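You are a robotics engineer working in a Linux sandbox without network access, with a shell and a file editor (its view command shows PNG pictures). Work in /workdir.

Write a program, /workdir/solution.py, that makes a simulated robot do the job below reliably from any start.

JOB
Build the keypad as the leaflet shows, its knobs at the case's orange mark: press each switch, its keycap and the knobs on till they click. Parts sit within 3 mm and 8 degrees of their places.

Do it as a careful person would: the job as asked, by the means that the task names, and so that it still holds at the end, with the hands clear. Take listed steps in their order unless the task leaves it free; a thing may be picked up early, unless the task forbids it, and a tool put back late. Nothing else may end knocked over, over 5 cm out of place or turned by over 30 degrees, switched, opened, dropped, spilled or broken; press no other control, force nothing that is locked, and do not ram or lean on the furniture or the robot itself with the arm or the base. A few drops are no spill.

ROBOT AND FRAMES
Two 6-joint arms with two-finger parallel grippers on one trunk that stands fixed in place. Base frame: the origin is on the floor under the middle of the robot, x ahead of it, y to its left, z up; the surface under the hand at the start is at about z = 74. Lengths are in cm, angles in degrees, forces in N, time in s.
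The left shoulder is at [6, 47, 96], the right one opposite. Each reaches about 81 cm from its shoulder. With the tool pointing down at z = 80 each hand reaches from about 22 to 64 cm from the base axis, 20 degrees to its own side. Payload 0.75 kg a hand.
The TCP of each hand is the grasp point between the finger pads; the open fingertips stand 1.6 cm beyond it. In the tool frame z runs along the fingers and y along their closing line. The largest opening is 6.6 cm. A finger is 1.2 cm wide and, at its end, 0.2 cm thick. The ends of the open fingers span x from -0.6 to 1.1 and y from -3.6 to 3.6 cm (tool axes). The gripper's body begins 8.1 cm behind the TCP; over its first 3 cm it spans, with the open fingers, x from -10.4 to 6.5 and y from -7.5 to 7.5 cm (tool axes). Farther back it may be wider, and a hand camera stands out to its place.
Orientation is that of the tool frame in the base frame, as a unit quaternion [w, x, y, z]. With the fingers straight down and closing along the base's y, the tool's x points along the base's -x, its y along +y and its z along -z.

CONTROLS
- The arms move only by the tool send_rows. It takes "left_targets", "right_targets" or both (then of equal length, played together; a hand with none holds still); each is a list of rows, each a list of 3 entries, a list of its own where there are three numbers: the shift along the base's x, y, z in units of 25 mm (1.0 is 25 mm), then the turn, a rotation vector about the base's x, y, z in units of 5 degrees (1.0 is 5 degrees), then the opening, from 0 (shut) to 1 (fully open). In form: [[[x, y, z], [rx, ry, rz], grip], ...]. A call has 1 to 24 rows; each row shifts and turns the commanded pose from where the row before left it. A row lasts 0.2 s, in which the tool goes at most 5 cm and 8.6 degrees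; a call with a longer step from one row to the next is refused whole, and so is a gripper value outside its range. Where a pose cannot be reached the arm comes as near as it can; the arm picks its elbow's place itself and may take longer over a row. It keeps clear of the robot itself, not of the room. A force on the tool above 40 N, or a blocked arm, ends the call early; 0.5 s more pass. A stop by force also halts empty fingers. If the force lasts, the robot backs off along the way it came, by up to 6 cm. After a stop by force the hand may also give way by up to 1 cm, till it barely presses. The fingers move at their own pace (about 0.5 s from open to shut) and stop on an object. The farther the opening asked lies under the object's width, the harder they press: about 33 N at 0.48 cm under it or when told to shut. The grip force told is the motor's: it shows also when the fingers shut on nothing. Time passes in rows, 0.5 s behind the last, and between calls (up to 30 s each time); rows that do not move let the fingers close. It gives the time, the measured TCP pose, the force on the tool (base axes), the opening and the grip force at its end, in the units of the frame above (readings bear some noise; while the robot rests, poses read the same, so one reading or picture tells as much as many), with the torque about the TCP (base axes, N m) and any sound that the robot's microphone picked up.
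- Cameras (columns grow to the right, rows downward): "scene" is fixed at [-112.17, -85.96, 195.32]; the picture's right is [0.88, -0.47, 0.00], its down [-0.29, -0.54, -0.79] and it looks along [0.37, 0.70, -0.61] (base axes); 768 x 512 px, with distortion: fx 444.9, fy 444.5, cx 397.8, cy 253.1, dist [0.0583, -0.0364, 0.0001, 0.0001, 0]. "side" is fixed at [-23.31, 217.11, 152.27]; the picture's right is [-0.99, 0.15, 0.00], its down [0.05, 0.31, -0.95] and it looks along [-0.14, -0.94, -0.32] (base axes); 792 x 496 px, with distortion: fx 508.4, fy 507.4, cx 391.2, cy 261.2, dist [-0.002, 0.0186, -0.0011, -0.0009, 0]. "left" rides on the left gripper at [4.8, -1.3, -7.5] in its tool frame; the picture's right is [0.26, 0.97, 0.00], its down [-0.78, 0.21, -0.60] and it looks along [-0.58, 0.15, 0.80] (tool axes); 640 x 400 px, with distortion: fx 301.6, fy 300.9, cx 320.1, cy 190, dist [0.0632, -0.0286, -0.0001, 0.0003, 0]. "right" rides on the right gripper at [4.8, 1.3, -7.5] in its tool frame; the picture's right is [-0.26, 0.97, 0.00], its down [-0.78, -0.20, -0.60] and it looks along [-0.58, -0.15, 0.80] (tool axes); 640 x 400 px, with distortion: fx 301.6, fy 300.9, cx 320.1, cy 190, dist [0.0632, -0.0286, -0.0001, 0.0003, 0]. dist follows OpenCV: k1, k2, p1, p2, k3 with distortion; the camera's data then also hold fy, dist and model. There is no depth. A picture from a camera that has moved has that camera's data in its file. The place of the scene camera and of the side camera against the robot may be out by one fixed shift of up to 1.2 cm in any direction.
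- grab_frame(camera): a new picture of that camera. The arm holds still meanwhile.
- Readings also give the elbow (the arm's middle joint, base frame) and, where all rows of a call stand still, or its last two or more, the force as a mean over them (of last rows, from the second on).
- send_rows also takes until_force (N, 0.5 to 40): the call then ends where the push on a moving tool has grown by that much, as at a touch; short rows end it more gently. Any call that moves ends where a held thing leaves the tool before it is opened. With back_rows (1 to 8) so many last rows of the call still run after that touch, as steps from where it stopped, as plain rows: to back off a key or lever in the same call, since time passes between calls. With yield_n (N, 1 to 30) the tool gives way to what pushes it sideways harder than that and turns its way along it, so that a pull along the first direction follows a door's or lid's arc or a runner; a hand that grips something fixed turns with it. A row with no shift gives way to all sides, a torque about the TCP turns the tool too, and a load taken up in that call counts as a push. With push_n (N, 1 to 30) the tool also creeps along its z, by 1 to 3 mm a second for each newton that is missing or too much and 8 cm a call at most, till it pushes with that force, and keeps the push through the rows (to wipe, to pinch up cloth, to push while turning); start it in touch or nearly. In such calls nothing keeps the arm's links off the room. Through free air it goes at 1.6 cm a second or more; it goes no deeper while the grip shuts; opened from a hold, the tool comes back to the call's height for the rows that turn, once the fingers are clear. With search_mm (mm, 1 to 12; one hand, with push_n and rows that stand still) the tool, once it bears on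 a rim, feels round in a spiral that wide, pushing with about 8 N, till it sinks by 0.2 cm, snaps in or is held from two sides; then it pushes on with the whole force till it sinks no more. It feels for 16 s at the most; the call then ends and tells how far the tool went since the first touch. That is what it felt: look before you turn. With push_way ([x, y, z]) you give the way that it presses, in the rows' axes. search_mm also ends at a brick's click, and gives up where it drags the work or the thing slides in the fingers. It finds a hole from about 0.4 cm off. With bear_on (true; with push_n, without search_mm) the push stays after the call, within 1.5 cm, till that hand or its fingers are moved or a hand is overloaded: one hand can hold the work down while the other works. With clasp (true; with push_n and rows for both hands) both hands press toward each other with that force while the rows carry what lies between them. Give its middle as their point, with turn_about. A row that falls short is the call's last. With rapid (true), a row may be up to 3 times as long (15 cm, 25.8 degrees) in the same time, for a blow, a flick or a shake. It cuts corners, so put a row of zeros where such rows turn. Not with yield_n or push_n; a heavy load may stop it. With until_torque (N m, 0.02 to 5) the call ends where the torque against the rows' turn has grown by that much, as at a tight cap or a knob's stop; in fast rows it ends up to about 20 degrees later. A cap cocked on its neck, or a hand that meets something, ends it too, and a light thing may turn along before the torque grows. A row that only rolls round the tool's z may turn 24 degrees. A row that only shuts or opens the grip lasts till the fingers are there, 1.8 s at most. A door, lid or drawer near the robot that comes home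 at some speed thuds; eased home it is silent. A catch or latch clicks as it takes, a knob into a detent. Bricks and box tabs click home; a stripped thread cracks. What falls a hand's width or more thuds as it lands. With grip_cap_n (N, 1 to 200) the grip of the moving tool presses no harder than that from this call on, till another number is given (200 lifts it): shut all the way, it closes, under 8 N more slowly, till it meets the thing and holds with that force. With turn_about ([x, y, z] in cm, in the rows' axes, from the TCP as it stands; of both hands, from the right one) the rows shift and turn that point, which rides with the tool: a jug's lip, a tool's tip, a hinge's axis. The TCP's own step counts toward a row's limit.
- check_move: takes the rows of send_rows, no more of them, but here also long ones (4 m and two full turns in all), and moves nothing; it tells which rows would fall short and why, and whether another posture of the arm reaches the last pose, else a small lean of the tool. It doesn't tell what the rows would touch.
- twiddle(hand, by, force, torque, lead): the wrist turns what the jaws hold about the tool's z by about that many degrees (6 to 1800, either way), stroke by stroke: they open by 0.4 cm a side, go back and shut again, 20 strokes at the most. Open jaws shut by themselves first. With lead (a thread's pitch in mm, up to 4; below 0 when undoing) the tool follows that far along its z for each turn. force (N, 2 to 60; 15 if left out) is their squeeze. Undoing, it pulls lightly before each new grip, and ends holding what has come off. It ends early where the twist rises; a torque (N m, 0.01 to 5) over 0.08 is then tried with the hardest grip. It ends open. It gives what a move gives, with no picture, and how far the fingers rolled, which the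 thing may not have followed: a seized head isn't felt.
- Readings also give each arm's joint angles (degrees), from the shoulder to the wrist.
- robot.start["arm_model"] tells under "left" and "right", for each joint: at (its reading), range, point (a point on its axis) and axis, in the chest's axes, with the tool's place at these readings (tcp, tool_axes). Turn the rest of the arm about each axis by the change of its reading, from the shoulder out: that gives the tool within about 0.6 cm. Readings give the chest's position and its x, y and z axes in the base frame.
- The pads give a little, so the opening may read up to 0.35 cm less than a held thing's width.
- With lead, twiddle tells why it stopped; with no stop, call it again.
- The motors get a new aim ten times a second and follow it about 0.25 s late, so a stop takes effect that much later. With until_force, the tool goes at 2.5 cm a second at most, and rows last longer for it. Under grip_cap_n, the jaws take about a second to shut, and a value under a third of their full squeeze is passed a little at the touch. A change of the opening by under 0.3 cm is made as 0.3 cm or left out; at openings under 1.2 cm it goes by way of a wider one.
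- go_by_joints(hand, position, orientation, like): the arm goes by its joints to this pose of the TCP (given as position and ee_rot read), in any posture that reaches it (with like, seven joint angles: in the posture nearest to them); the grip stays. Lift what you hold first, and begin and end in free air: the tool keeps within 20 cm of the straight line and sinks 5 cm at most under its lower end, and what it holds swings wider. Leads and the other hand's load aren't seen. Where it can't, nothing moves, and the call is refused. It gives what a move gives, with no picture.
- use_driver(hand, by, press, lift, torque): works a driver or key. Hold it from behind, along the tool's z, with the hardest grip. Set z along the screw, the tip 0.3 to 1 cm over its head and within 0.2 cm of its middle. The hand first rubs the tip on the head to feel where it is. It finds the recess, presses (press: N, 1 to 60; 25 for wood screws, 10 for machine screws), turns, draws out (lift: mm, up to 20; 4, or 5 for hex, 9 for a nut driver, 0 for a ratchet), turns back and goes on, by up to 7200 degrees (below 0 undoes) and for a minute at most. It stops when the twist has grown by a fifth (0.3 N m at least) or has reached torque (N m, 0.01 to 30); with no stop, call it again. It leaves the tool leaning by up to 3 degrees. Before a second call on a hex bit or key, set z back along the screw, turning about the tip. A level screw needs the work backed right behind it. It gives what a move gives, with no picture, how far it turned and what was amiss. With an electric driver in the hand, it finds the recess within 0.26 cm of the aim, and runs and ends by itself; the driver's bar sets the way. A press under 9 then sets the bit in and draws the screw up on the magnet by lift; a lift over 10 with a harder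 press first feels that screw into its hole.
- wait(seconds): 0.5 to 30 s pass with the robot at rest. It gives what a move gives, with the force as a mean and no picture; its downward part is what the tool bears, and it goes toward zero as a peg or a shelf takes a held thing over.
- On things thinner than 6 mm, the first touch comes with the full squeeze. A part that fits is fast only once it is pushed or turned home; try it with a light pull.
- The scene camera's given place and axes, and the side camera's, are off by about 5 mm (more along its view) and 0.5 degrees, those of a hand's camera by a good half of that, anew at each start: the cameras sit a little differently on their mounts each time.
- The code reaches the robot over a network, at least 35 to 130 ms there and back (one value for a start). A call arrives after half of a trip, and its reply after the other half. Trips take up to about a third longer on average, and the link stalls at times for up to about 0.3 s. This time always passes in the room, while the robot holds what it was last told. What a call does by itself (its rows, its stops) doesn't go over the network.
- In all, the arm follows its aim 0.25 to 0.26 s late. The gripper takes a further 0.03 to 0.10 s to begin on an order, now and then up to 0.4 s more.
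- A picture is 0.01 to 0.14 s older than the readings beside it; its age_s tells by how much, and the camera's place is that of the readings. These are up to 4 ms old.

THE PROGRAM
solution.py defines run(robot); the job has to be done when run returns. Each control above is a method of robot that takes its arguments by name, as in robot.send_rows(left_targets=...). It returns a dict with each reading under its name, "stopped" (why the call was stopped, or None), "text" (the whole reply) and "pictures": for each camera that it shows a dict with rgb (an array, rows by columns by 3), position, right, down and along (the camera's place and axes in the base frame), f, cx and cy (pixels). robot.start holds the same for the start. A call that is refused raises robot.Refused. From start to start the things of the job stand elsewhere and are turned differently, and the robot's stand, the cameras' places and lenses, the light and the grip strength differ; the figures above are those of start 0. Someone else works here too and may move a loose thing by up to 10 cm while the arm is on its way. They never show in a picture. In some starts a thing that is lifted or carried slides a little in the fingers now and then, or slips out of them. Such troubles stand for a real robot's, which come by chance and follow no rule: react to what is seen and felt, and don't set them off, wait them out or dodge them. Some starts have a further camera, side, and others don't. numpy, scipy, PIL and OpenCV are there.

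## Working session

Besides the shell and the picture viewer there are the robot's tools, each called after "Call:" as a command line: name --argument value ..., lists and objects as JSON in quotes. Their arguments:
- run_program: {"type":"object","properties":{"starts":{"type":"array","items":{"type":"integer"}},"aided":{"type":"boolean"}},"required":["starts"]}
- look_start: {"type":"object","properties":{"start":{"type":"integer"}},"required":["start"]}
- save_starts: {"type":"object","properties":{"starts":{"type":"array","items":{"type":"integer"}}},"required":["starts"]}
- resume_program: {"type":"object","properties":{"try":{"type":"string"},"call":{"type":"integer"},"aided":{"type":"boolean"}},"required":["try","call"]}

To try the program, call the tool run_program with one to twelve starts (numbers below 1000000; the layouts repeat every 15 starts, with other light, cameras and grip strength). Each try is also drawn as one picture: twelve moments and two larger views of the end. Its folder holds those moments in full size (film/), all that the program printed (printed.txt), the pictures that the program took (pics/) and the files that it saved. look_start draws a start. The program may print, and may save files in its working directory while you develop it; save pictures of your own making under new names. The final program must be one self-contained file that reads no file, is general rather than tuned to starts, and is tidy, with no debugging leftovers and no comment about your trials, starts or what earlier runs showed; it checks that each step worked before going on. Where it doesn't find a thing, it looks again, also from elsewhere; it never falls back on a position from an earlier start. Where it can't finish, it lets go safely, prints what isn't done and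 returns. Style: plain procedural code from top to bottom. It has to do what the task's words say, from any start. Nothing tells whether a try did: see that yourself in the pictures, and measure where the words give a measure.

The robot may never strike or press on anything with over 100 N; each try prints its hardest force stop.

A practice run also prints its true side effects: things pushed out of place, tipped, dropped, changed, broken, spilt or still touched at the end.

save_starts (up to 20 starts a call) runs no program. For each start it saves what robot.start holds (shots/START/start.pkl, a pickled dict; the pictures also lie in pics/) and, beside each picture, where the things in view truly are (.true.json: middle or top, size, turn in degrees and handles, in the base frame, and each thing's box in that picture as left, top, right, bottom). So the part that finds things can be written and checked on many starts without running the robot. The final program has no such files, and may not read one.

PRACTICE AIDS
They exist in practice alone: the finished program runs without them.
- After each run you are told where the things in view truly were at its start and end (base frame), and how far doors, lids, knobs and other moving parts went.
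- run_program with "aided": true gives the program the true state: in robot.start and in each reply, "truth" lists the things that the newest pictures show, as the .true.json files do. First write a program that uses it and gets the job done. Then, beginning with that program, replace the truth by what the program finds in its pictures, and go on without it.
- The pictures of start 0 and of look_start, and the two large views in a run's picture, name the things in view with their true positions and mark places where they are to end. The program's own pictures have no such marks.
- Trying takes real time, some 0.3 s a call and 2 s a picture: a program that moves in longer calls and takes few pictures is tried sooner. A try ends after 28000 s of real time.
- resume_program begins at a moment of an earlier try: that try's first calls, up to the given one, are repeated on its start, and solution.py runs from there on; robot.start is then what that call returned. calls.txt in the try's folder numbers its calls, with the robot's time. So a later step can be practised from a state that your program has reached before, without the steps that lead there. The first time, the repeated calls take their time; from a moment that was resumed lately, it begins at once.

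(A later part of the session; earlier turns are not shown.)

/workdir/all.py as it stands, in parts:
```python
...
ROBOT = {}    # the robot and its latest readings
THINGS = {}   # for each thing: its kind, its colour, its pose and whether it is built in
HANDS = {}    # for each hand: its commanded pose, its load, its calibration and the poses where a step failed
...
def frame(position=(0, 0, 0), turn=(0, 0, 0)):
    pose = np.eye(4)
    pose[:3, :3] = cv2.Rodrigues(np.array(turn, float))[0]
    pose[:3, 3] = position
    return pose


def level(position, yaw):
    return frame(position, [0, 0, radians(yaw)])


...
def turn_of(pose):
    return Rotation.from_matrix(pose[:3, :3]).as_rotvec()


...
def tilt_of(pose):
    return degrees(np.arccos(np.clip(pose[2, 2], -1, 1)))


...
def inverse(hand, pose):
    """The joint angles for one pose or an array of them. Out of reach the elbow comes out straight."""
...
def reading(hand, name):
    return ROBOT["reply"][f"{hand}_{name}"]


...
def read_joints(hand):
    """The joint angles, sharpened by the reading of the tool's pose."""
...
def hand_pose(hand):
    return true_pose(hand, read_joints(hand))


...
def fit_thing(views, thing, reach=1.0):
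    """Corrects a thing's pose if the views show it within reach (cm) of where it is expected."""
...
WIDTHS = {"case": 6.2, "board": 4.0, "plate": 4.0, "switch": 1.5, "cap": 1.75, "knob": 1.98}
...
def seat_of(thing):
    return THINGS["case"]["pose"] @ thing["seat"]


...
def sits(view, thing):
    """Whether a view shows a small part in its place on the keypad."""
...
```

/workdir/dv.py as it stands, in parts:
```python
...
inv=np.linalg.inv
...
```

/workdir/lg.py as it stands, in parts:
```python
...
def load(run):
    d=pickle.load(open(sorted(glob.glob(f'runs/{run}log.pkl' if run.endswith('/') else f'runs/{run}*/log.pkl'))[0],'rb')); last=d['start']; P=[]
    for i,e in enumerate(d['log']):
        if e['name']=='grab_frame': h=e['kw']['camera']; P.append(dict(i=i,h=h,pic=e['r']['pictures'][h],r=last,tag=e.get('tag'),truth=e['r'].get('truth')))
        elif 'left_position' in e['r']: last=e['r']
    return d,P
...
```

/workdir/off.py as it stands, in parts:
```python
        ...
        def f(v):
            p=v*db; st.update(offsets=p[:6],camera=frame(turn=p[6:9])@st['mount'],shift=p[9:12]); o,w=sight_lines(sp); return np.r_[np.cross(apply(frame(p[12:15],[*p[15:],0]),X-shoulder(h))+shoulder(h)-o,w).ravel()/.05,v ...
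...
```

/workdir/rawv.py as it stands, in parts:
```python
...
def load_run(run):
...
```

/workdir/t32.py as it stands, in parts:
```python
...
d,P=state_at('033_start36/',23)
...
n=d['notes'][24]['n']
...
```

```bash
cd /workdir && cat > t62.py <<'E'
from rawv import *
import rawv
V=load_run('050_start150')
case=THINGS['case']; case['pose']=level(case['pose'][:3,3]+[34.1-50.3,-1.2-6.7,0],-48)
for n in('board','plate','red switch','yellow switch','green switch'): THINGS[n]['built']=True
def n2(*a,**k):
    k.pop('show',None); print(a,{x:np.round(y,2).tolist() for x,y in k.items()})
off.note=n2
fit_thing([V(445)],case); fit_thing([V(468,1.44)],case)
THINGS['blue switch']['built']=True
v=V(488); print(sits(v,THINGS['blue switch'])); fit_thing([v],case); THINGS['blue switch']['built']=False
print(case['pose'][:3,3],tilt_of(case['pose']))
v=V(525,1.44); fit_thing([v],dict(case))
rng=np.random.default_rng(0)
for i in range(14):
    d=rng.normal(size=6)*[.2,.2,.15,.005,.005,.01]; print(np.round(d[:3],2),end=' ')
    fit_thing([v],dict(case,pose=case['pose']@frame(d[:3],d[3:])))
E
python t62.py 2>&1 | tail -20 | cut -c1-200; sed -n 1,60p off.py
```

```text
('fit', 'case', np.True_) {'n': 452, 'sup': 0.92, 'moved': [-0.04, 0.04, -0.04], 'yaw': -0.17, 'tilt': 0.2}
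('home', 'blue switch') {'n': 82, 'sup': 0.35, 'd': [-0.19, 0.26, 0.0, -0.0, -0.0, -2.97], 'far': 0.38}
False
('fit', 'case', np.False_) {'n': 620, 'sup': 0.33, 'moved': [0.2, 0.54, -0.01], 'yaw': -1.33, 'tilt': 0.06}
[33.9  -2.32 73.98] 0.20198489481525508
('fit', 'case', np.False_) {'n': 314, 'sup': 0.32, 'moved': [0.01, 0.34, 0.02], 'yaw': 0.64, 'tilt': 0.08}
[ 0.03 -0.03  0.1 ] ('fit', 'case', np.False_) {'n': 313, 'sup': 0.33, 'moved': [-0.01, 0.39, -0.04], 'yaw': 0.41, 'tilt': 0.03}
[ 0.26  0.19 -0.11] ('fit', 'case', np.True_) {'n': 339, 'sup': 0.88, 'moved': [0.36, 0.99, 0.05], 'yaw': -6.38, 'tilt': 0.14}
[-0.47 -0.04 -0.19] ('fit', 'case', np.False_) {'n': 314, 'sup': 0.31, 'moved': [0.42, 0.05, 0.14], 'yaw': 0.82, 'tilt': 0.2}
[ 0.08  0.21 -0.02] ('fit', 'case', np.True_) {'n': 340, 'sup': 0.88, 'moved': [0.47, 0.86, -0.02], 'yaw': -6.57, 'tilt': 0.1}
[ 0.18  0.02 -0.11] ('fit', 'case', np.False_) {'n': 339, 'sup': 0.44, 'moved': [0.23, 0.79, 0.07], 'yaw': -3.13, 'tilt': 0.22}
[-0.2  -0.04 -0.02] ('fit', 'case', np.False_) {'n': 314, 'sup': 0.32, 'moved': [0.19, 0.24, 0.04], 'yaw': 0.39, 'tilt': 0.09}
[-0.13 -0.03  0.12] ('fit', 'case', np.False_) {'n': 313, 'sup': 0.33, 'moved': [0.1, 0.28, -0.05], 'yaw': -0.25, 'tilt': 0.02}
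[0.27 0.16 0.04] ('fit', 'case', np.True_) {'n': 343, 'sup': 0.87, 'moved': [0.37, 1.02, -0.07], 'yaw': -7.41, 'tilt': 0.09}
[0.36 0.26 0.05] ('fit', 'case', np.True_) {'n': 340, 'sup': 0.88, 'moved': [0.22, 1.0, -0.08], 'yaw': -6.73, 'tilt': 0.09}
[-0.26  0.08  0.06] ('fit', 'case', np.True_) {'n': 340, 'sup': 0.88, 'moved': [0.8, 0.73, -0.09], 'yaw': -6.0, 'tilt': 0.09}
[-0.09 -0.23  0.26] ('fit', 'case', np.False_) {'n': 230, 'sup': 0.23, 'moved': [-0.91, -0.4, 0.02], 'yaw': 0.59, 'tilt': 0.05}
[0.32 0.26 0.1 ] ('fit', 'case', np.True_) {'n': 340, 'sup': 0.88, 'moved': [0.25, 0.97, -0.12], 'yaw': -6.72, 'tilt': 0.08}
[ 0.2  -0.12  0.27] ('fit', 'case', np.False_) {'n': 228, 'sup': 0.16, 'moved': [-1.33, -0.21, 0.01], 'yaw': -4.5, 'tilt': 0.03}
[0.01 0.4  0.03] ('fit', 'case', np.True_) {'n': 339, 'sup': 0.88, 'moved': [0.39, 0.67, -0.06], 'yaw': -5.75, 'tilt': 0.09}
# offline harness
import sys,glob,pickle,time
src=''.join(open(f).read() for f in sorted(glob.glob('/workdir/p[0-9].py')))
exec(compile(src,'/workdir/all.py','exec')); open('/workdir/all.py','w').write(src)
import lg
def note(*a,**k): pass
from dv import zoom,tile
np.set_printoptions(precision=2,suppress=True,linewidth=200)
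def begin(start):
    ROBOT.update(reply=start); out=[]
    for h in SIDE:
        out.append(wake(h))
    return out
def mkview(p):
    ROBOT['reply']=p['r']; v=view_from(p['h'],p['pic']); v['truth']=p['truth']; return v
def vec(T): return np.r_[T[:3,3],degrees(turn_of(T))]
def over(view,items,at=None,rad=2,size=370,gamma=.7,text=''):
    E=inv(eye_of(view)); pts=[(project(view,apply(E@T,contour_points(view,E@T,c)[0])),(0,255,0) if k%2==0 else (255,0,255)) for k,(c,T) in enumerate(items)]
    if at is None: b=(0,0,640,400)
    else: X=apply(E,[at]); u=np.clip(project(view,X)[0],0,[640,400]); r=min(300,300*rad/max(X[0,2],1)); b=(u[0]-r,u[1]-r,u[0]+r,u[1]+r)
    im=zoom(view['lens']['rgb'],b,size/(b[2]-b[0]),pts=pts,gamma=gamma,ticks=False); cv2.putText(im,text,(3,14),0,.45,(0,255,255)); return im
def truths(V):
    T={}
    for v in V:
        for t in v['truth'] or []:
            n=t['name']; T[n+str(t['centre']) if 'knob' in n else n]=t
    return T
def marks(T):
    M=[]
    for n,t in T.items():
        if 'keycap' in n or 'key switch' in n: M.append((n.split()[0],'cap' if 'cap' in n else 'switch',np.array(t['centre'])))
        if 'knob' in n: M.append(('yellow','knob',np.array(t['centre'])))
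        if n=='keypad board': M+=[(c,'square',apply(level(t['centre'],t['yaw']),[-7.4+2.2*i,0,-.7])) for i,c in enumerate(COLOURS)]
    return M
def survey_of(run):
    d,P=lg.load(run); begin(d['start']); V=[mkview(p) for p in P]; S=[s for v in V for s in spots_in(v)]; calibrate(S); return V,S,truths(V)
def truecal(S,T,verbose=True,sag=False):
    M=marks(T); obs={h:[] for h in SIDE}
    for m in landmarks_from(S,1.5):
        e,k,X=min((norm(m['position']-X),k,tuple(X)) for c,k,X in M if c==m['colour'])
        if e<2.5 and k!='knob':
            for s in m['spots']: obs[s['view']['hand']].append((s,np.r_[X[:2],SPOT_HEIGHTS[k]]))
    db=np.r_[radians([3]*6+[.3]*3),.2,.2,.2,1,1,1,.01,.01]
    for h in SIDE:
        st=HANDS[h]; sp=[o[0] for o in obs[h]]; X=np.array([o[1] for o in obs[h]])
        def f(v):
            p=v*db; st.update(offsets=p[:6],camera=frame(turn=p[6:9])@st['mount'],shift=p[9:12]); o,w=sight_lines(sp); return np.r_[np.cross(apply(frame(p[12:15],[*p[15:],0]),X-shoulder(h))+shoulder(h)-o,w).ravel()/.05,v]
        s=least_squares(f,np.zeros(17),loss='soft_l1'); r=f(s.x)
        if verbose: print('  true',h,degrees(st['offsets']),st['shift'],degrees(s.x*db)[6:9],'base',(s.x*db)[12:15],degrees(s.x*db)[15:],'res',np.percentile(norm(r[:-17].reshape(-1,3),axis=1)*.05,[50,90]),len(sp))
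def things_true(S,T):
    "truth things moved into the calibrated frame"
    M=marks(T); A=[];B=[]
    for m in landmarks_from(S,.8):
        e,k,X=min((norm(m['position']-X),k,tuple(X)) for c,k,X in M if c==m['colour'])
        if e<2 and len(m['spots'])>2 and k!='knob': A.append(X[:2]); B.append(m['position'][:2])
    A=np.array(A)@[1,1j];B=np.array(B)@[1,1j]; r=np.vdot(A-A.mean(),B-B.mean()); r/=abs(r); t=B.mean()-r*A.mean(); G=level([t.real,t.imag,0],degrees(np.angle(r))); out=[]
    for n,t in T.items():
        for key,kind,z in(('keycap','cap',74),('key switch','switch',HOLDER_TOP),('knob','knob',74),('keypad case','case',74),('keypad board','board',75.8),('switch plate','plate',75.8),('switch holder','holder',74)):
            if key in n: out.append(dict(kind=kind,colour=n.split()[0],pose=G@level([*t['centre'][:2],z],t['yaw'])))
    return out,G
```

```bash
cd /workdir && sed -n 372,442p runs/050_start150/calls.txt | awk '{printf "%s %.1f %s; ", $1, $2-p, substr($4,1,4); p=$2}'; echo; cat > t63.py <<'E'
# how far the case moved between consecutive fits, in the dev logs
from off import *
for run in [f[5:] for p in ('045','048','049') for f in sorted(glob.glob(f'runs/{p}*/'))]:
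    d=pickle.load(open('runs/'+run+'log.pkl','rb')); N=d['notes']; L=d['log']
    last=None
    for k,e in enumerate(L):
        for t in (e['r'].get('truth') or []) if e['name']=='grab_frame' else []:
            if t['name']=='keypad case':
                c=np.r_[t['centre'][:2],t['yaw']]
                if last is not None and (norm(c[:2]-last[1][:2])>.15 or abs((c[2]-last[1][2]+90)%180-90)>1.1):
                    tags=set(x for q in L[last[0]:k] for x in q['tag'])
                    if 'slide_case' not in tags: print(run,last[0],k,c-last[1],[n['a'][1] for n in N if n['a'][0]=='begin' and n['n']<=k][-1],tags&{'press','lower','pick','let_go'})
                last=k,c
E
python t63.py
```

```text
372 626.2 send; 373 3.3 send; 374 1.6 send; 375 2.2 send; 376 1.0 wait; 377 0.1 grab; 378 2.6 send; 379 1.3 send; 380 2.0 send; 381 1.1 wait; 382 0.0 grab; 383 1.6 send; 384 1.1 send; 385 1.2 send; 386 1.1 send; 387 1.2 send; 388 1.2 send; 389 1.1 send; 390 1.2 send; 391 1.1 send; 392 1.2 send; 393 1.1 send; 394 1.2 send; 395 1.6 send; 396 3.1 send; 397 1.8 send; 398 2.0 send; 399 1.0 wait; 400 0.1 grab; 401 5.0 send; 402 5.4 send; 403 1.7 send; 404 2.4 send; 405 1.1 wait; 406 0.0 grab; 407 1.4 send; 408 1.2 send; 409 1.1 send; 410 1.2 send; 411 1.3 send; 412 1.8 send; 413 1.4 send; 414 1.1 wait; 415 0.1 grab; 416 3.5 send; 417 2.2 send; 418 5.4 send; 419 1.8 send; 420 2.1 send; 421 1.1 wait; 422 0.0 grab; 423 1.3 send; 424 1.2 send; 425 1.1 send; 426 1.2 send; 427 1.1 send; 428 3.2 send; 429 2.4 send; 430 1.1 send; 431 1.2 send; 432 1.1 send; 433 1.2 send; 434 1.2 send; 435 1.1 send; 436 1.2 send; 437 3.3 send; 438 1.2 send; 439 2.2 send; 440 1.0 wait; 441 0.1 grab; 442 2.5 send; 
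045_start76/ 226 239 [ 0.2  0.2 -1. ] red switch {'let_go', 'lower'}
045_start79/ 399 412 [ 0.   0.2 -1. ] blue switch {'let_go', 'lower'}
045_start79/ 461 474 [0.2 0.2 2. ] purple switch {'let_go', 'lower'}
045_start84/ 303 315 [  0.   -0.3 358. ] red switch {'let_go', 'lower'}
045_start85/ 402 421 [0.3 0.2 2. ] blue switch {'let_go', 'lower'}
045_start87/ 226 239 [ 0.1  0.4 -3. ] red switch {'let_go', 'lower'}
045_start87/ 299 312 [ 0.2  0.3 -2. ] yellow switch {'let_go', 'lower'}
048_start119/ 406 425 [0.3 0.2 0. ] blue switch {'let_go', 'lower'}
048_start122/ 295 308 [0.2 0.3 3. ] yellow switch {'let_go', 'lower'}
048_start124/ 573 598 [ 0.1  0.2 -1. ] green switch {'let_go', 'lower'}
048_start124/ 823 836 [ 0.2  0.4 -3. ] blue switch {'let_go', 'lower'}
048_start126/ 323 335 [0.2 0.2 0. ] yellow switch {'let_go', 'lower'}
049_start117/ 455 475 [-0.4 -0.4  0. ] blue switch {'let_go', 'lower'}
049_start124/ 541 554 [ 0.1  0.3 -1. ] yellow switch {'let_go', 'lower'}
049_start130/ 306 319 [-0.2 -0.3 -2. ] yellow switch {'let_go', 'lower'}
049_start131/ 437 450 [-0.3  0.   0. ] blue switch {'let_go', 'lower'}
049_start131/ 491 504 [-0.2  0.   0. ] purple switch {'let_go', 'lower'}
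```

```bash
cd /workdir && cat > t64.py <<'E'
from off import *
import copy
def show(run,a,b):
    d=pickle.load(open('runs/'+run+'/log.pkl','rb')); N=d['notes']; L=d['log']
    n=[n for n in N if n['a'][0]=='sunk' and a<n['n']<=b][-1]; H,T=copy.deepcopy(n['state']); HANDS.update(H); THINGS.update(T)
    h=[h for h in H if H[h]['held']][0]; th=H[h]['held']; S=seat_of(th); g=H[h]['grip']
    print(run,h,th['name'],'lean',round(degrees(np.arctan2(-g[2,0],-g[2,2]))),'roll',round(degrees(np.arcsin(g[2,1]))),'grip',g[:3,3])
    for k in range(n['n']-4,b-1):
        e=L[k]; ROBOT['reply']=e['r']; P=inv(S)@hand_pose(h)
        print('  ',k,e['tag'][1:3],'part',(P@inv(g))[:3,3],'tip',P[:3,3],'f',S[:3,:3].T@reading(h,'ft_force'),reading(h,'gripper_width'),e['r'].get('heard') or '')
for x in (('045_start87',226,239),('048_start122',295,308),('048_start124',823,836),('049_start117',455,475),('049_start130',306,319)): show(*x)
E
python t64.py
```

```text
045_start87 right red switch lean -15 roll -1 grip [ 0.01 -0.02  0.62]
   230 ['steer', 'descend'] part [0.07 0.15 1.74] tip [0.07 0.13 2.35] f [0.24 4.17 4.21] 1.46 
   231 ['steer', 'descend'] part [-0.03  0.07  0.79] tip [-0.03  0.04  1.4 ] f [-0.58  3.81  4.51] 1.46 
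   232 ['steer', 'lower'] part [-0.03  0.07  0.23] tip [-0.03  0.05  0.85] f [0.6  2.17 6.8 ] 1.46 
   233 ['steer', 'lower'] part [-0.05  0.08  0.2 ] tip [-0.04  0.05  0.82] f [ 2.94  7.33 12.81] 1.46 
   234 ['set_fingers', 'let_go'] part [-0.05  0.01  0.13] tip [-0.05 -0.01  0.75] f [ 2.13  3.74 12.7 ] 3.82 
   235 ['rise', 'let_go'] part [0.06 0.08 6.93] tip [0.07 0.06 7.55] f [-0.95 -1.79 -8.7 ] 3.97 
   236 ['set_fingers', 'let_go'] part [0.09 0.14 7.16] tip [0.1  0.11 7.78] f [ 0.36  7.52 -5.49] 6.56 
   237 ['glide', 'look_from'] part [0.07 0.28 5.19] tip [0.08 0.24 5.81] f [0.69 4.2  4.61] 6.56 
048_start122 right yellow switch lean -32 roll -5 grip [ 0.14 -0.03  0.84]
   299 ['steer', 'descend'] part [-0.02 -0.12  1.65] tip [ 0.12 -0.14  2.48] f [ 0.46 -2.93  3.81] 1.46 
   300 ['steer', 'descend'] part [-0.04  0.    0.81] tip [ 0.1  -0.02  1.64] f [ 1.41 -1.9   5.01] 1.46 
   301 ['steer', 'lower'] part [-0.05  0.04  0.18] tip [0.1  0.02 1.02] f [ 1.04 -2.37  4.41] 1.46 
   302 ['steer', 'lower'] part [-0.02  0.02  0.15] tip [0.12 0.   0.98] f [-3.45 12.37 11.08] 1.43 
   303 ['set_fingers', 'let_go'] part [0.1  0.11 0.27] tip [0.24 0.08 1.11] f [-0.44  0.1   2.6 ] 3.93 
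   304 ['rise', 'let_go'] part [0.14 0.11 6.73] tip [0.27 0.08 7.57] f [ 0.37 -0.68 -7.3 ] 3.95 
   305 ['set_fingers', 'let_go'] part [0.12 0.04 6.89] tip [0.25 0.01 7.73] f [ 0.73 -5.19 -6.29] 6.6 
   306 ['glide', 'look_from'] part [-0.24 -0.35  5.2 ] tip [-0.09 -0.36  6.04] f [-1.27 -2.05  4.4 ] 6.6 
048_start124 right blue switch lean 6 roll -5 grip [-0.02  0.    0.52]
   827 ['steer', 'descend'] part [ 0.01 -0.02  1.61] tip [-0.   -0.02  2.13] f [-0.64  8.43  4.2 ] 1.44 
   828 ['steer', 'descend'] part [ 0.03 -0.06  0.78] tip [ 0.01 -0.06  1.3 ] f [-0.03  0.58  3.6 ] 1.44 
   829 ['steer', 'lower'] part [0.03 0.03 0.15] tip [0.01 0.02 0.67] f [0.47 5.46 5.1 ] 1.44 
   830 ['steer', 'lower'] part [0.04 0.04 0.12] tip [0.03 0.04 0.64] f [-2.34 19.76 12.51] 1.44 
   831 ['set_fingers', 'let_go'] part [ 0.05 -0.04  0.21] tip [ 0.03 -0.04  0.74] f [-0.13 -9.52  9.99] 3.85 
   832 ['rise', 'let_go'] part [ 0.03 -0.04  6.66] tip [ 0.01 -0.03  7.18] f [ 0.19 -6.1  -7.2 ] 3.96 
   833 ['set_fingers', 'let_go'] part [-0.    0.21  7.22] tip [-0.02  0.21  7.74] f [-1.64 22.95 -1.99] 6.59 
   834 ['glide', 'look_from'] part [-0.35 -0.01  4.44] tip [-0.37 -0.01  4.96] f [  1.83 -21.4   -0.41] 6.59 
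049_start117 right blue switch lean -27 roll 5 grip [0.17 0.   0.79]
   466 ['steer', 'descend'] part [ 0.07 -0.02  0.78] tip [ 0.23 -0.02  1.57] f [ 0.73 -3.42  3.  ] 1.44 
   467 ['steer', 'lower'] part [ 0.04 -0.04  0.15] tip [ 0.2  -0.04  0.95] f [ 0.62 -4.76  4.  ] 1.44 
   468 ['steer', 'lower'] part [0.03 0.05 0.13] tip [0.19 0.05 0.92] f [ 1.85 -2.12  7.99] 1.44 
   469 ['steer', 'lower'] part [0.02 0.08 0.12] tip [0.18 0.07 0.91] f [ 2.82 -1.24 12.09] 1.44 
   470 ['set_fingers', 'let_go'] part [-0.02  0.61  0.28] tip [0.16 0.59 1.07] f [0.04 0.56 8.8 ] 3.87 
   471 ['rise', 'let_go'] part [0.11 0.78 6.89] tip [0.28 0.77 7.68] f [ 0.59  3.02 -6.3 ] 3.94 
   472 ['set_fingers', 'let_go'] part [0.15 0.83 7.06] tip [0.32 0.81 7.85] f [ 0.51  6.78 -5.6 ] 6.59 
   473 ['glide', 'look_from'] part [0.08 0.24 5.06] tip [0.25 0.23 5.85] f [-0.27  0.01  3.8 ] 6.59 
049_start130 right yellow switch lean -26 roll 9 grip [-0.11  0.    0.81]
   310 ['steer', 'descend'] part [-0.17 -0.08  1.63] tip [-0.27 -0.07  2.44] f [-1.13 -2.44  4.4 ] 1.44 
   311 ['steer', 'descend'] part [-0.05 -0.02  0.78] tip [-0.15 -0.01  1.59] f [-1.96  0.76  5.6 ] 1.44 
   312 ['steer', 'lower'] part [ 0.03 -0.02  0.15] tip [-0.07 -0.01  0.96] f [0.18 6.08 7.3 ] 1.44 
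   313 ['steer', 'lower'] part [ 0.02 -0.06  0.14] tip [-0.08 -0.05  0.95] f [-1.99  2.11  9.6 ] 1.44 
   314 ['set_fingers', 'let_go'] part [ 0.02 -0.6   0.37] tip [-0.08 -0.57  1.18] f [-1.21 -2.94  7.6 ] 3.84 
   315 ['rise', 'let_go'] part [ 0.17 -0.63  7.3 ] tip [ 0.06 -0.61  8.1 ] f [ 0.83 -0.59 -7.5 ] 3.93 
   316 ['set_fingers', 'let_go'] part [ 0.11 -0.6   7.33] tip [ 0.01 -0.58  8.14] f [-0.27 -1.9  -0.  ] 6.6 
   317 ['glide', 'look_from'] part [-0.04 -0.23  5.11] tip [-0.14 -0.22  5.92] f [-0.06 -1.98  5.5 ] 6.6 
```

```bash
cd /workdir && cat > t65.py <<'E'
from off import *
import copy
for run in [f[5:] for p in sys.argv[1:] for f in sorted(glob.glob(f'runs/{p}*/'))]:
    d=pickle.load(open('runs/'+run+'log.pkl','rb')); N=d['notes']; L=d['log']; bad=None
    for i,n in enumerate(N):
        if n['a'][0]!='sunk': continue
        H,T=copy.deepcopy(n['state']); HANDS.update(H); THINGS.update(T)
        h=[h for h in H if H[h]['held']][0]; th=H[h]['held']; g=H[h]['grip']
        if th['kind']!='switch' or 'fit_in' not in L[n['n']-1]['tag']: continue
        if n['k']['at'][2]<.36 and bad!=th['name']: continue
        bad=th['name']; S=seat_of(th); k=n['n']-1
        while L[k]['tag'][2]!='descend': k-=1
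        out=[]
        for e in L[k:n['n']]:
            ROBOT['reply']=e['r']; P=inv(S)@hand_pose(h)@inv(g); out.append(P[:3,3])
        ROBOT['reply']=L[k]['r']; P=inv(S)@hand_pose(h)@inv(g)
        print(run[4:-1],h[0],th['name'][:3],'ln',round(degrees(np.arctan2(-g[2,0],-g[2,2]))),'rl',round(degrees(np.arcsin(g[2,1]))),'gz',g[2,3].round(2),degrees(read_joints(h))[3:].round(),degrees(turn_of(P)).round(1),out[0],out[1],out[-1])
E
python t65.py 045 048 049
```

```text
start75 r pur ln -22 rl 1 gz 0.5 [25. 64. 75.] [ 0.2 -0.4 -0. ] [-0.04 -0.1   0.66] [-0.05 -0.01  0.4 ] [-0.09  0.05  0.39]
start79 r red ln -3 rl -6 gz 0.59 [ 6. 83. 96.] [ 0.4  0.  -0.1] [-0.    0.1   0.73] [-0.02  0.14  0.36] [-0.02  0.14  0.36]
start79 r yel ln -25 rl 1 gz 0.69 [29. 70. 75.] [ 0.2 -0.3  0.2] [-0.02 -0.11  0.7 ] [-0.04 -0.07  0.39] [-0.04 -0.07  0.39]
start82 l yel ln -25 rl 0 gz 0.39 [ 8. 91. 18.] [-0.   0.1 -0.4] [-0.09 -0.05  0.86] [-0.23 -0.11  0.56] [-0.23 -0.11  0.56]
start82 l yel ln -26 rl -1 gz 0.42 [ 7. 90. 18.] [-0.1  0.7 -0. ] [ 0.09 -0.01  0.73] [0.16 0.01 0.45] [0.16 0.01 0.45]
start82 l yel ln -26 rl -2 gz 0.45 [ 6. 91. 19.] [-0.1  0.6 -0.4] [ 0.1  -0.05  0.72] [ 0.07 -0.05  0.42] [ 0.07 -0.05  0.42]
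start82 l pur ln -33 rl 17 gz 0.91 [22. 85.  2.] [ 0.4 -0.1 -0.3] [-0.07 -0.04  0.8 ] [-0.24 -0.1   0.53] [-0.24 -0.1   0.53]
start82 l pur ln -33 rl 16 gz 0.91 [21. 83.  3.] [0.1 0.9 0. ] [-0.01 -0.    0.78] [ 0.02 -0.01  0.26] [ 0.02 -0.01  0.23]
start84 r red ln -6 rl -1 gz 0.32 [  -4.   65. -129.] [-0.1  0.   0.3] [-0.07 -0.15  0.71] [-0.14 -0.19  0.45] [-0.14 -0.19  0.45]
start84 r red ln -5 rl -1 gz 0.32 [  -4.   64. -129.] [-0.2  0.4  0.4] [-0.   -0.09  0.81] [-0.04 -0.1   0.33] [-0.04 -0.1   0.33]
start87 r gre ln -10 rl 2 gz 0.4 [14. 61. 87.] [0.3 0.1 0.1] [-0.05 -0.06  0.78] [-0.07  0.09  0.47] [-0.06  0.12  0.43]
start87 r gre ln -10 rl 2 gz 0.44 [14. 61. 86.] [0.3 0.  0.4] [-0.03 -0.06  0.71] [-0.05  0.03  0.4 ] [-0.06  0.09  0.38]
start97 r red ln -33 rl 6 gz 0.65 [50. 28. 93.] [-0.4  0.  -0. ] [-0.06  0.05  0.81] [-0.    0.04  0.38] [-0.    0.04  0.38]
start97 l yel ln -25 rl -6 gz 0.53 [ 2. 95. 20.] [-0.3  0.5 -0.2] [-0.05 -0.02  0.75] [-0.08 -0.05  0.39] [-0.08 -0.05  0.39]
start97 l blu ln -34 rl -8 gz 0.6 [ 4. 99. 21.] [-0.2 -0.  -0. ] [0.06 0.04 0.78] [0.03 0.03 0.38] [0.03 0.03 0.38]
start97 l pur ln -33 rl 15 gz 0.85 [19. 86.  2.] [0.2 0.4 0.1] [0.09 0.06 0.74] [0.09 0.04 0.38] [0.09 0.04 0.38]
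start115 r yel ln -31 rl -1 gz 1.0 [30. 69. 72.] [-0.3  0.4 -0.3] [-0.04 -0.01  0.71] [-0.02 -0.02  0.4 ] [-0.02 -0.02  0.4 ]
start118 r red ln -14 rl -2 gz 0.36 [  9.  48. 149.] [ 0.3  0.3 -0.1] [0.04 0.05 0.69] [-0.08  0.11  0.4 ] [-0.16  0.14  0.38]
start123 r yel ln -28 rl 4 gz 0.56 [ 1. 91. -7.] [-0.2 -0.5  0.2] [ 0.   -0.01  0.83] [-0.06  0.01  0.38] [-0.06  0.01  0.38]
start124 r yel ln -25 rl -6 gz 0.45 [27. 84. 83.] [-0.5  0.   0.1] [-0.03 -0.1   0.67] [-0.05  0.09  0.51] [-0.09  0.22  0.47]
start124 r yel ln -26 rl -6 gz 0.45 [28. 83. 82.] [ 0.2 -0.1  0.1] [0.01 0.09 0.83] [-0.02  0.15  0.5 ] [-0.02  0.17  0.47]
start124 r yel ln -26 rl -6 gz 0.44 [28. 83. 82.] [-0.6 -0.3  0.3] [ 0.16 -0.09  0.73] [0.15 0.14 0.54] [0.16 0.34 0.5 ]
start124 r yel ln -26 rl -6 gz 0.44 [28. 82. 81.] [ 0.5 -0.3  0.3] [-0.07  0.08  0.83] [-0.12  0.14  0.49] [-0.12  0.14  0.49]
start124 r yel ln -2 rl -2 gz 0.58 [ 5. 72. 94.] [0.6 0.  0.1] [ 0.01 -0.07  0.79] [-0.01 -0.07  0.18] [-0.01 -0.02  0.16]
start126 r yel ln -34 rl -7 gz 0.68 [ 42.  45. 104.] [-0.5 -0.1 -0.2] [0.   0.07 0.77] [ 0.06 -0.06  0.39] [ 0.06 -0.06  0.39]
start124 r yel ln -25 rl -3 gz 0.44 [28. 77. 79.] [-0.2 -0.1  0.2] [-0.01 -0.08  0.69] [-0.01  0.04  0.52] [-0.03  0.09  0.5 ]
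start124 r yel ln -26 rl -3 gz 0.45 [28. 77. 79.] [ 0.5 -0.3  0.2] [0.03 0.06 0.76] [-0.02  0.06  0.5 ] [-0.06  0.14  0.47]
start124 r yel ln -26 rl -3 gz 0.45 [28. 77. 79.] [ 0.4 -0.3  0. ] [0.14 0.09 0.71] [0.1  0.05 0.49] [0.1  0.05 0.49]
start124 r yel ln -26 rl -4 gz 0.45 [29. 77. 79.] [ 0.5 -0.2  0.3] [-0.11  0.03  0.71] [-0.14  0.08  0.48] [-0.14  0.08  0.48]
start124 r yel ln 1 rl -2 gz 0.54 [ 2. 74. 95.] [0.3 0.  0.1] [0.02 0.04 0.76] [0.02 0.04 0.2 ] [0.01 0.1  0.15]
start128 r red ln -29 rl 0 gz 0.82 [ 32.  63. 102.] [ 0.5 -0.2  0.1] [-0.04  0.07  0.79] [-0.06  0.09  0.49] [-0.06  0.09  0.49]
start128 r red ln -29 rl -1 gz 0.85 [ 32.  64. 102.] [ 0.5 -0.1  0.2] [0.05 0.02 0.83] [0.03 0.03 0.19] [-0.01  0.09  0.16]
start129 r yel ln -22 rl -7 gz 0.65 [ -24.   41. -106.] [-0.7  0.1 -0.1] [-0.01 -0.14  0.74] [-0.05 -0.16  0.39] [-0.05 -0.16  0.39]
start130 r blu ln -26 rl -1 gz 0.64 [26. 62. 81.] [-0.2  0.5 -0.4] [-0.02 -0.07  0.82] [-0.01 -0.05  0.37] [-0.01 -0.05  0.37]
start132 r yel ln -33 rl -1 gz 0.59 [36. 75. 70.] [-0.4 -0.2  0.1] [ 0.05 -0.06  0.83] [0.04 0.09 0.39] [0.04 0.17 0.37]
start132 r blu ln -28 rl -3 gz 0.42 [30. 77. 71.] [ 0.5 -0.3  0.2] [0.03 0.05 0.74] [0.01 0.11 0.5 ] [-0.01  0.2   0.47]
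start132 r blu ln -29 rl -3 gz 0.44 [30. 77. 71.] [ 0.4 -0.4  0.1] [-0.01 -0.13  0.72] [-0.04 -0.13  0.43] [-0.04 -0.13  0.43]
start132 r blu ln -29 rl -3 gz 0.45 [30. 78. 71.] [ 0.4 -0.5  0.4] [ 0.18 -0.04  0.68] [0.17 0.01 0.49] [0.17 0.01 0.49]
start132 r blu ln -29 rl -3 gz 0.46 [30. 78. 72.] [ 0.1 -0.5 -0.1] [-0.07  0.01  0.8 ] [-0.11  0.    0.49] [-0.11  0.    0.49]
start132 r blu ln 0 rl 1 gz 0.54 [  3.  65. -89.] [ 0.3 -0.4 -0. ] [-0.04  0.    0.81] [-0.01 -0.03  0.38] [-0.01 -0.03  0.38]
```

```bash
cd /workdir && cat > t66.py <<'E'
from off import *
import copy
R=[]
for run in [f[5:] for p in sys.argv[1:] for f in sorted(glob.glob(f'runs/{p}*/'))]:
    d=pickle.load(open('runs/'+run+'log.pkl','rb')); N=d['notes']; L=d['log']
    for i,n in enumerate(N):
        if n['a'][0]!='grip' or 'switch' not in n['a'][1] or N[i+1]['a'][0]!='held': continue
        H,T=copy.deepcopy(N[i+1]['state']); HANDS.update(H); THINGS.update(T)
        h=[h for h in H if H[h]['held']][0]; th=H[h]['held']; g0=H[h]['grip']; g1=N[i+2]['state'][0][h]['grip']
        j=next(j for j in range(i,len(N)) if N[j]['a'][0] in('sunk','TROUBLE'))
        if N[j]['a'][0]!='sunk' or 'fit_in' not in L[N[j]['n']-1]['tag']: continue
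        g2=N[j]['state'][0][h]['grip']; lean=n['k']['lean']; zs=[]
        for e in L[n['n']-3:n['n']]: ROBOT['reply']=e['r']; zs.append((inv(th['origin'])@hand_pose(h))[2,3])
        J=degrees(read_joints(h)); plan=.7+.5*abs(np.sin(radians(lean)))
        R.append((int(run[9:-1]),lean,J[1],J[2],plan,zs[0],zs[2],g1[2,3],g2[2,3],g0[0,3],g1[0,3],g2[0,3],degrees(np.arcsin(g2[2,1])),N[j]['k']['at'][2],th['origin'][2,3]-74))
R=np.array(R); np.save('/tmp/gz.npy',R)
print('start lean upper elbow plan z_desc z_closed z_fit1 z_fit2 x0 x1 x2 roll height base')
print(R[R[:,8]-R[:,4]<-.33])
for a,b in((-40,-20),(-20,-10),(-10,10),(10,20),(20,50)):
    m=(R[:,1]>=a)&(R[:,1]<b); D=R[m,5:9]-R[m,4:5]; print(a,b,m.sum(),D.mean(0),D.std(0),R[m,9:12].mean(0),np.percentile(R[m,13],[10,30,50,70,90]))
E
python t66.py 045 048 049
```

```text
start lean upper elbow plan z_desc z_closed z_fit1 z_fit2 x0 x1 x2 roll height base
[[ 75.   -21.    71.3   39.25   0.88   0.84   0.49   0.48   0.5    0.11   0.17   0.18   1.16   0.39   0.9 ]
 [ 76.    -3.    62.49  54.19   0.73   0.52   0.38   0.36   0.34  -0.05  -0.07  -0.09   4.9    0.19   0.9 ]
 [ 79.    -9.    66.43  46.46   0.78   0.77   0.4    0.39   0.39  -0.04  -0.06  -0.06   3.08   0.12   0.9 ]
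 [ 82.   -24.    73.32  36.28   0.9    0.75   0.35   0.36   0.39  -0.12  -0.14  -0.13  -0.04   0.56   0.9 ]
 [ 84.    -6.    66.44  46.41   0.75   0.79   0.34   0.32   0.32   0.19   0.13   0.12  -0.77   0.45   0.9 ]
 [ 85.   -15.    67.52  45.57   0.83   0.74   0.43   0.4    0.4   -0.06  -0.14  -0.15  -0.67   0.19   0.9 ]
 [ 85.   -18.    68.91  43.19   0.85   0.84   0.52   0.51   0.51  -0.13  -0.12  -0.15   2.82   0.17   0.9 ]
 [ 87.    -9.    67.28  44.88   0.78   0.78   0.38   0.36   0.4    0.08   0.08   0.22   2.13   0.43   0.9 ]
 [ 87.   -21.    68.04  45.61   0.88   0.86   0.51   0.51   0.52  -0.15  -0.16  -0.14   2.65   0.18   0.9 ]
 [ 88.   -12.    67.67  44.81   0.8    0.74   0.48   0.45   0.45   0.06   0.06   0.08  -3.63   0.12   0.9 ]
 [ 97.   -24.    72.32  37.97   0.9    0.89   0.51   0.52   0.53  -0.11  -0.11  -0.11  -6.12   0.39   0.9 ]
 [ 97.   -33.    73.24  39.27   0.97   0.85   0.64   0.61   0.6   -0.09  -0.08  -0.05  -7.64   0.38   0.9 ]
 [118.   -15.    68.32  44.31   0.83   0.71   0.4    0.37   0.36  -0.08  -0.11  -0.1   -1.65   0.38   0.9 ]
 [118.   -12.    68.1   43.99   0.8    0.71   0.46   0.42   0.42   0.16   0.05   0.06  -0.7    0.28   0.9 ]
 [118.   -21.    69.13  43.95   0.88   0.94   0.52   0.51   0.52   0.01   0.09   0.08  -2.57   0.36   0.9 ]
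 [119.    -9.    67.33  44.68   0.78   0.68   0.36   0.34   0.36  -0.14  -0.08  -0.08  -3.93   0.34   0.9 ]
 [120.   -24.    69.57  43.59   0.9    0.83   0.46   0.46   0.48   0.09   0.16   0.15  -4.52   0.36   0.9 ]
 [121.     0.    61.36  56.47   0.7    0.69   0.34   0.33   0.34   0.15   0.17   0.17   0.98   0.34   0.9 ]
 [122.   -15.    69.59  41.54   0.83   0.87   0.42   0.39   0.41   0.13   0.16   0.18  -0.17   0.29   0.9 ]
 [123.   -27.    74.44  34.4    0.93   0.74   0.54   0.54   0.56  -0.01   0.02  -0.     3.84   0.38   0.9 ]
 [123.    -6.    65.44  48.16   0.75   0.66   0.44   0.41   0.41   0.12   0.19   0.19   2.88   0.21   0.9 ]
 [124.   -24.    71.55  39.52   0.9    0.91   0.46   0.45   0.45   0.23   0.2    0.19  -6.41   0.47   0.9 ]
 [124.    -9.    65.93  47.67   0.78   0.81   0.41   0.39   0.4    0.09   0.09   0.09  -3.04   0.32   0.9 ]
 [126.   -27.    71.38  41.     0.93   0.93   0.54   0.55   0.58  -0.16  -0.14  -0.13  -0.95   0.35   0.9 ]
 [124.   -24.    71.32  40.18   0.9    0.84   0.42   0.42   0.44   0.14   0.16   0.16  -3.07   0.5    0.9 ]
 [131.   -18.    69.3   42.78   0.85   0.62   0.49   0.48   0.47   0.1    0.11   0.11   4.38   0.36   0.9 ]
 [132.   -33.    75.53  34.38   0.97   1.06   0.61   0.59   0.59   0.07   0.09   0.09  -0.85   0.37   0.9 ]
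 [132.    -9.    67.1   45.31   0.78   0.84   0.37   0.36   0.38  -0.11  -0.14  -0.14  -0.68   0.23   0.9 ]
 [132.   -27.    70.9   41.97   0.93   0.69   0.43   0.41   0.42   0.03   0.06   0.05  -2.53   0.47   0.9 ]
 [133.   -12.    68.5   43.13   0.8    0.91   0.47   0.47   0.46   0.13   0.13   0.06  -0.33   0.3    0.9 ]]
-40 -20 72 [ 0.   -0.16 -0.17 -0.16] [0.11 0.19 0.19 0.19] [ 0. -0. -0.] [0.07 0.15 0.19 0.33 0.39]
-20 -10 51 [ 0.01 -0.2  -0.21 -0.21] [0.1  0.12 0.13 0.12] [0.01 0.01 0.01] [0.02 0.11 0.17 0.24 0.32]
-10 10 50 [ 0.02 -0.22 -0.23 -0.22] [0.08 0.12 0.12 0.12] [ 0. -0.  0.] [0.06 0.12 0.16 0.23 0.34]/workdir/t66.py:20: RuntimeWarning: Mean of empty slice.
  m=(R[:,1]>=a)&(R[:,1]<b); D=R[m,5:9]-R[m,4:5]; print(a,b,m.sum(),D.mean(0),D.std(0),R[m,9:12].mean(0),np.percentile(R[m,13],[10,30,50,70,90]))
numpy/_core/_methods.py:136: RuntimeWarning: invalid value encountered in divide
  ret = um.true_divide(
numpy/_core/_methods.py:222: RuntimeWarning: Degrees of freedom <= 0 for slice
  ret = _var(a, axis=axis, dtype=dtype, out=out, ddof=ddof,
numpy/_core/_methods.py:180: RuntimeWarning: invalid value encountered in divide
  arrmean = um.true_divide(arrmean, div, out=arrmean,
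numpy/_core/_methods.py:211: RuntimeWarning: invalid value encountered in divide
  ret = um.true_divide(
Traceback (most recent call last):
  File "/workdir/t66.py", line 20, in <module>
    m=(R[:,1]>=a)&(R[:,1]<b); D=R[m,5:9]-R[m,4:5]; print(a,b,m.sum(),D.mean(0),D.std(0),R[m,9:12].mean(0),np.percentile(R[m,13],[10,30,50,70,90]))
                                                                                                          ~~~~~~~~~~~~~^^^^^^^^^^^^^^^^^^^^^^^^^^
IndexError: index -1 is out of bounds for axis 0 with size 0
```

```bash
cd /workdir && cat > t67.py <<'E'
from off import *
import copy
R={}
for run in [f[5:] for p in sys.argv[1:] for f in sorted(glob.glob(f'runs/{p}*/'))]:
    d=pickle.load(open('runs/'+run+'log.pkl','rb')); N=d['notes']; L=d['log']
    for i,n in enumerate(N):
        if n['a'][0]!='grip' or N[i+1]['a'][0]!='held': continue
        H,T=copy.deepcopy(N[i+1]['state']); HANDS.update(H); THINGS.update(T)
        h=[h for h in H if H[h]['held']][0]; th=H[h]['held']; zs=[];J=[];F=[]
        for e in L[n['n']-3:n['n']+1]: ROBOT['reply']=e['r']; zs.append(hand_pose(h)[2,3]); J.append(degrees(read_joints(h)-inverse(h,e['cmd'][h]))); F.append(reading(h,'ft_force')[2])
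        R.setdefault(th['kind'],[]).append((int(run[9:-1]),h=='left',n['k']['lean'],degrees(read_joints(h))[1],*np.diff(zs),*J[2][1:5],*F))
for k,r in R.items():
    r=np.array(r); print(k,len(r),r[:,4:].mean(0),r[:,4:7].std(0))
r=np.array(R['switch']); 
print(r[np.isin(r[:,0],(124,132,128))])
E
python t67.py 048 049
```

```text
knob 47 [-0.16 -0.   -0.    0.42  0.16 -0.    0.02  4.5   4.59  5.39  5.31] [0.08 0.01 0.  ]
case 22 [-0.06 -0.01 -0.    0.46  0.24  0.03  0.1   4.61  5.36  6.34  6.08] [0.05 0.01 0.  ]
board 23 [-0.14 -0.    0.    0.37  0.07  0.01  0.02  4.52  5.04  5.23  5.21] [0.08 0.   0.  ]
plate 23 [-0.2  -0.   -0.    0.47  0.19  0.05  0.05  4.32  4.55  4.69  4.93] [0.12 0.01 0.  ]
switch 117 [-0.19 -0.01 -0.    0.55  0.27  0.01  0.01  4.39  3.95  4.24  4.31] [0.15 0.02 0.01]
cap 115 [-0.1  -0.   -0.    0.4   0.19  0.01  0.06  4.56  5.48  5.89  5.93] [0.08 0.01 0.  ]
[[124.     0.    -3.    63.89  -0.29  -0.02  -0.01   0.66   0.14   0.04   0.13   3.6    3.4    2.7    4.2 ]
 [124.     0.    -3.    47.74  -0.26  -0.     0.     0.45   0.12  -0.32  -0.11   5.     3.3    5.4    4.5 ]
 [124.     0.   -24.    71.6   -0.45   0.01   0.01   0.63   0.54  -0.22   0.18   3.5    2.9    3.9    2.7 ]
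 [124.     0.    -3.    37.1   -0.2    0.01  -0.     0.34  -0.01   0.1   -0.02   4.9    6.5    3.4    3.1 ]
 [124.     0.     0.    60.25  -0.29  -0.     0.     0.41   0.4    0.15  -0.28   2.8    5.2    3.8    4.  ]
 [124.     0.   -15.    69.15  -0.6   -0.     0.     0.71   0.49  -0.11  -0.28   3.4    2.8    2.7    3.  ]
 [124.     0.     0.    40.58  -0.04  -0.01   0.     0.28   0.03  -0.18   0.17   5.1    4.5    6.6    6.7 ]
 [124.     0.    64.    62.6   -0.04  -0.01  -0.     0.57   0.48  -0.17   0.06   6.3    4.2    3.4    3.5 ]
 [124.     0.     5.    57.96  -0.13  -0.06  -0.     0.44   0.06  -0.05  -0.07   4.5    3.7    4.9    5.3 ]
 [124.     0.    -9.    65.92  -0.4   -0.01  -0.     0.72   0.19  -0.14  -0.15   3.8    4.7    3.7    5.1 ]
 [124.     0.    -3.    64.02  -0.09   0.     0.     0.59  -0.16   0.01   0.31   4.7    4.2    4.     3.4 ]
 [124.     0.   -24.    71.32  -0.39  -0.03   0.     0.73   0.41   0.15  -0.16   3.3    3.8    2.9    2.9 ]
 [124.     0.     0.    35.82  -0.23  -0.    -0.01   0.3   -0.02  -0.05   0.06   5.2    5.     6.     6.5 ]
 [124.     0.    -3.    58.62  -0.15  -0.07   0.     0.57  -0.09   0.17   0.06   4.     4.     5.7    6.7 ]
 [124.     0.   -18.    68.06   0.04   0.     0.     0.66   0.3   -0.06  -0.06   4.2    3.5    4.7    4.8 ]
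 [124.     0.    -9.    65.52  -0.16  -0.05   0.     0.37   0.41  -0.03  -0.26   4.4    2.4    3.6    3.9 ]
 [128.     0.   -27.    62.7   -0.14   0.    -0.01   0.34   0.55   0.13  -0.23   4.6    3.8    3.6    4.  ]
 [128.     0.   -30.    74.27   0.11   0.02  -0.01   0.53   0.64  -0.21  -0.2    4.8    4.2    5.     3.9 ]
 [128.     0.   -18.    64.02  -0.16  -0.01   0.     0.39   0.12  -0.11   0.18   4.3    5.6    6.3    6.4 ]
 [128.     0.   -27.    70.21  -0.14   0.02  -0.03   0.66   0.34  -0.12  -0.11   4.7    4.3    4.1    3.8 ]
 [128.     0.   -21.    68.41  -0.23   0.     0.     0.38   0.38  -0.12  -0.11   4.7    4.6    4.2    4.7 ]
 [132.     0.   -15.    67.67  -0.17  -0.05  -0.     0.69   0.05   0.02   0.29   3.8    2.5    3.2    3.1 ]
 [132.     0.   -33.    75.55  -0.38  -0.07  -0.03   0.62   0.38   0.18   0.04   5.     4.3    3.     3.4 ]
 [132.     0.    -9.    67.08  -0.45  -0.02   0.     0.6    0.4    0.07  -0.33   5.     3.4    5.6    5.5 ]
 [132.     0.   -27.    70.92  -0.24  -0.02  -0.02   0.76   0.41  -0.1   -0.27   3.7    3.1    1.1    3.2 ]
 [132.     0.     0.    41.38  -0.11  -0.01  -0.     0.31   0.08   0.07  -0.06   4.5    5.4    6.4    6.7 ]
 [132.     0.   -21.    67.96  -0.14  -0.01  -0.     0.82  -0.18   0.04   0.06   4.1    4.     3.4    3.2 ]]
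```

```bash
cd /workdir && cat > t68.py <<'E'
from off import *
import copy
R=[];Q=[]
for run in [f[5:] for p in sys.argv[1:] for f in sorted(glob.glob(f'runs/{p}*/'))]:
    d=pickle.load(open('runs/'+run+'log.pkl','rb')); N=d['notes']; L=d['log']; HANDS.update(N[-1]['state'][0])
    for a,b in zip(L,L[1:]):
        if b['name']=='wait' and a['tag'][1]=='glide':
            h='left' if 'left_targets' in a['kw'] else 'right'; z=[]
            for e in (a,b): ROBOT['reply']=e['r']; z.append(hand_pose(h)[2,3])
            R.append((degrees(read_joints(h))[1],z[1]-z[0]))
    for i,n in enumerate(N):
        if n['a'][0]!='grip' or N[i+1]['a'][0]!='held' or 'switch' not in n['a'][1]: continue
        H,T=copy.deepcopy(N[i+1]['state']); h=[h for h in H if H[h]['held']][0]; th=H[h]['held']; P=[];J=[]
        for e in L[n['n']-3:n['n']-1]: ROBOT['reply']=e['r']; P.append((inv(th['origin'])@hand_pose(h))[:3,3]); J.append(degrees(read_joints(h)-inverse(h,L[n['n']-1]['cmd'][h])))
        Q.append((degrees(read_joints(h))[1],*P[0][:2],*(P[1]-P[0]),*J[0][[1,2,4]],*J[1][[1,2,4]]))
R=np.array(R); Q=np.array(Q)
for a,b in((0,45),(45,60),(60,68),(68,90)):
    m=(R[:,0]>=a)&(R[:,0]<b); print(a,b,m.sum(),np.percentile(R[m,1],[3,25,50,75,97])); m=(Q[:,0]>=a)&(Q[:,0]<b); print('   ',m.sum(),Q[m,1:].mean(0),Q[m,1:].std(0))
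print(np.corrcoef(Q.T)[5]); print(Q[Q[:,5].argsort()][np.r_[0:8,-8:0]])
E
python t68.py 048 049
```

```text
0 45 286 [-0.1  -0.05 -0.04 -0.03 -0.02]
    4 [ 0.01  0.02 -0.08 -0.   -0.15  0.13 -0.1   0.27  0.31  0.02  0.04] [0.07 0.05 0.05 0.01 0.08 0.09 0.13 0.09 0.03 0.05 0.12]
45 60 744 [-0.15 -0.05 -0.04 -0.04 -0.01]
    4 [ 0.02 -0.01 -0.03  0.05 -0.17  0.36 -0.26  0.41  0.47 -0.07  0.19] [0.04 0.02 0.08 0.03 0.05 0.03 0.09 0.16 0.05 0.12 0.21]
60 68 415 [-0.16 -0.05 -0.05 -0.04  0.01]
    53 [ 0.   -0.    0.01  0.   -0.21  0.38  0.09  0.22  0.54  0.2   0.05] [0.06 0.04 0.07 0.07 0.11 0.16 0.33 0.27 0.12 0.21 0.19]
68 90 50 [-0.2  -0.06 -0.05 -0.04  0.01]
    56 [ 0.01 -0.01  0.    0.01 -0.18  0.4   0.33  0.24  0.57  0.38  0.  ] [0.06 0.05 0.11 0.07 0.18 0.15 0.36 0.25 0.14 0.24 0.24]
[ 0.05  0.06 -0.01 -0.32  0.03  1.    0.31  0.34  0.09 -0.08 -0.06  0.26]
[[69.13 -0.01 -0.03  0.14 -0.11 -0.6   0.39 -0.06  0.38  0.69  0.53 -0.32]
 [71.57  0.01 -0.05  0.18 -0.07 -0.45  0.21  0.69 -0.24  0.65  0.56 -0.  ]
 [67.13 -0.06  0.07 -0.06 -0.07 -0.45  0.32 -0.01  0.36  0.63  0.28 -0.16]
 [69.59 -0.04 -0.    0.18 -0.   -0.44  0.36 -0.14  0.52  0.45  0.57 -0.16]
 [68.3   0.01 -0.01  0.11  0.16 -0.42  0.62 -0.54  0.72  0.66  0.24  0.03]
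 [69.12 -0.06 -0.01  0.05  0.03 -0.41  0.28  0.31  0.12  0.57  0.58 -0.41]
 [68.49  0.03 -0.02  0.07  0.04 -0.4   0.38 -0.11  0.38  0.72  0.01  0.08]
 [65.92  0.03  0.02  0.06 -0.12 -0.4   0.62 -0.45  0.62  0.7   0.2  -0.14]
 [75.83  0.05 -0.02 -0.19 -0.06  0.04  0.4   0.86  0.14  0.7   0.25  0.12]
 [72.92  0.05 -0.03  0.12  0.09  0.05  0.54  0.43  0.53  0.62  0.24  0.26]
 [77.13  0.07 -0.09  0.05 -0.16  0.05  0.54  0.64  0.34  0.64  0.45  0.06]
 [74.21  0.05  0.12  0.09  0.1   0.08  0.67  0.27  0.54  0.83 -0.12  0.57]
 [76.12  0.04 -0.01 -0.14  0.01  0.1   0.46  1.    0.2   0.55  0.69  0.19]
 [76.05 -0.08  0.04  0.19 -0.15  0.1   0.53  0.39  0.61  0.61  0.36 -0.12]
 [74.23  0.02 -0.11 -0.16  0.02  0.11  0.42  0.85  0.2   0.5   0.63  0.1 ]
 [73.45 -0.02  0.08 -0.23 -0.09  0.11  0.6   0.58  0.53  0.61  0.56 -0.09]]
```

```bash
cd /workdir && cat > t69.py <<'E'
from off import *
import copy
for run in [f[5:] for p in sys.argv[1:] for f in sorted(glob.glob(f'runs/{p}*/'))]:
    try: d=pickle.load(open('runs/'+run+'log.pkl','rb')); N=d['notes']; L=d['log']
    except Exception as e: continue
    for i,n in enumerate(N):
        if n['a'][0]!='TROUBLE' or 'left the fingers' not in n['a'][1]: continue
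        H,T=copy.deepcopy(n['state']); HANDS.update(H); h=[h for h in H if H[h]['held']][0]; th=H[h]['held']; k=n['n']-1
        while L[k]['r'][h+'_gripper_width']<WIDTHS[th['kind']]-.45: k-=1
        P=[]
        for e in L[k:k+2]: ROBOT['reply']=e['r']; P.append(hand_pose(h)[:3,3].round())
        ex=next((m for m in N[i:] if m['a'][0]=='examined' and m['a'][1]==th['name'] and m['a'][2]>.55),None)
        print(run[:-1],th['name'],L[k+1]['tag'][1],P[0],P[1],'->',(ex['k']['at'].round(),round(ex['k']['tilt'])) if ex else None)
E
python t69.py 033 034 040 042 043 045 048 049
```

```text
(no output)
```

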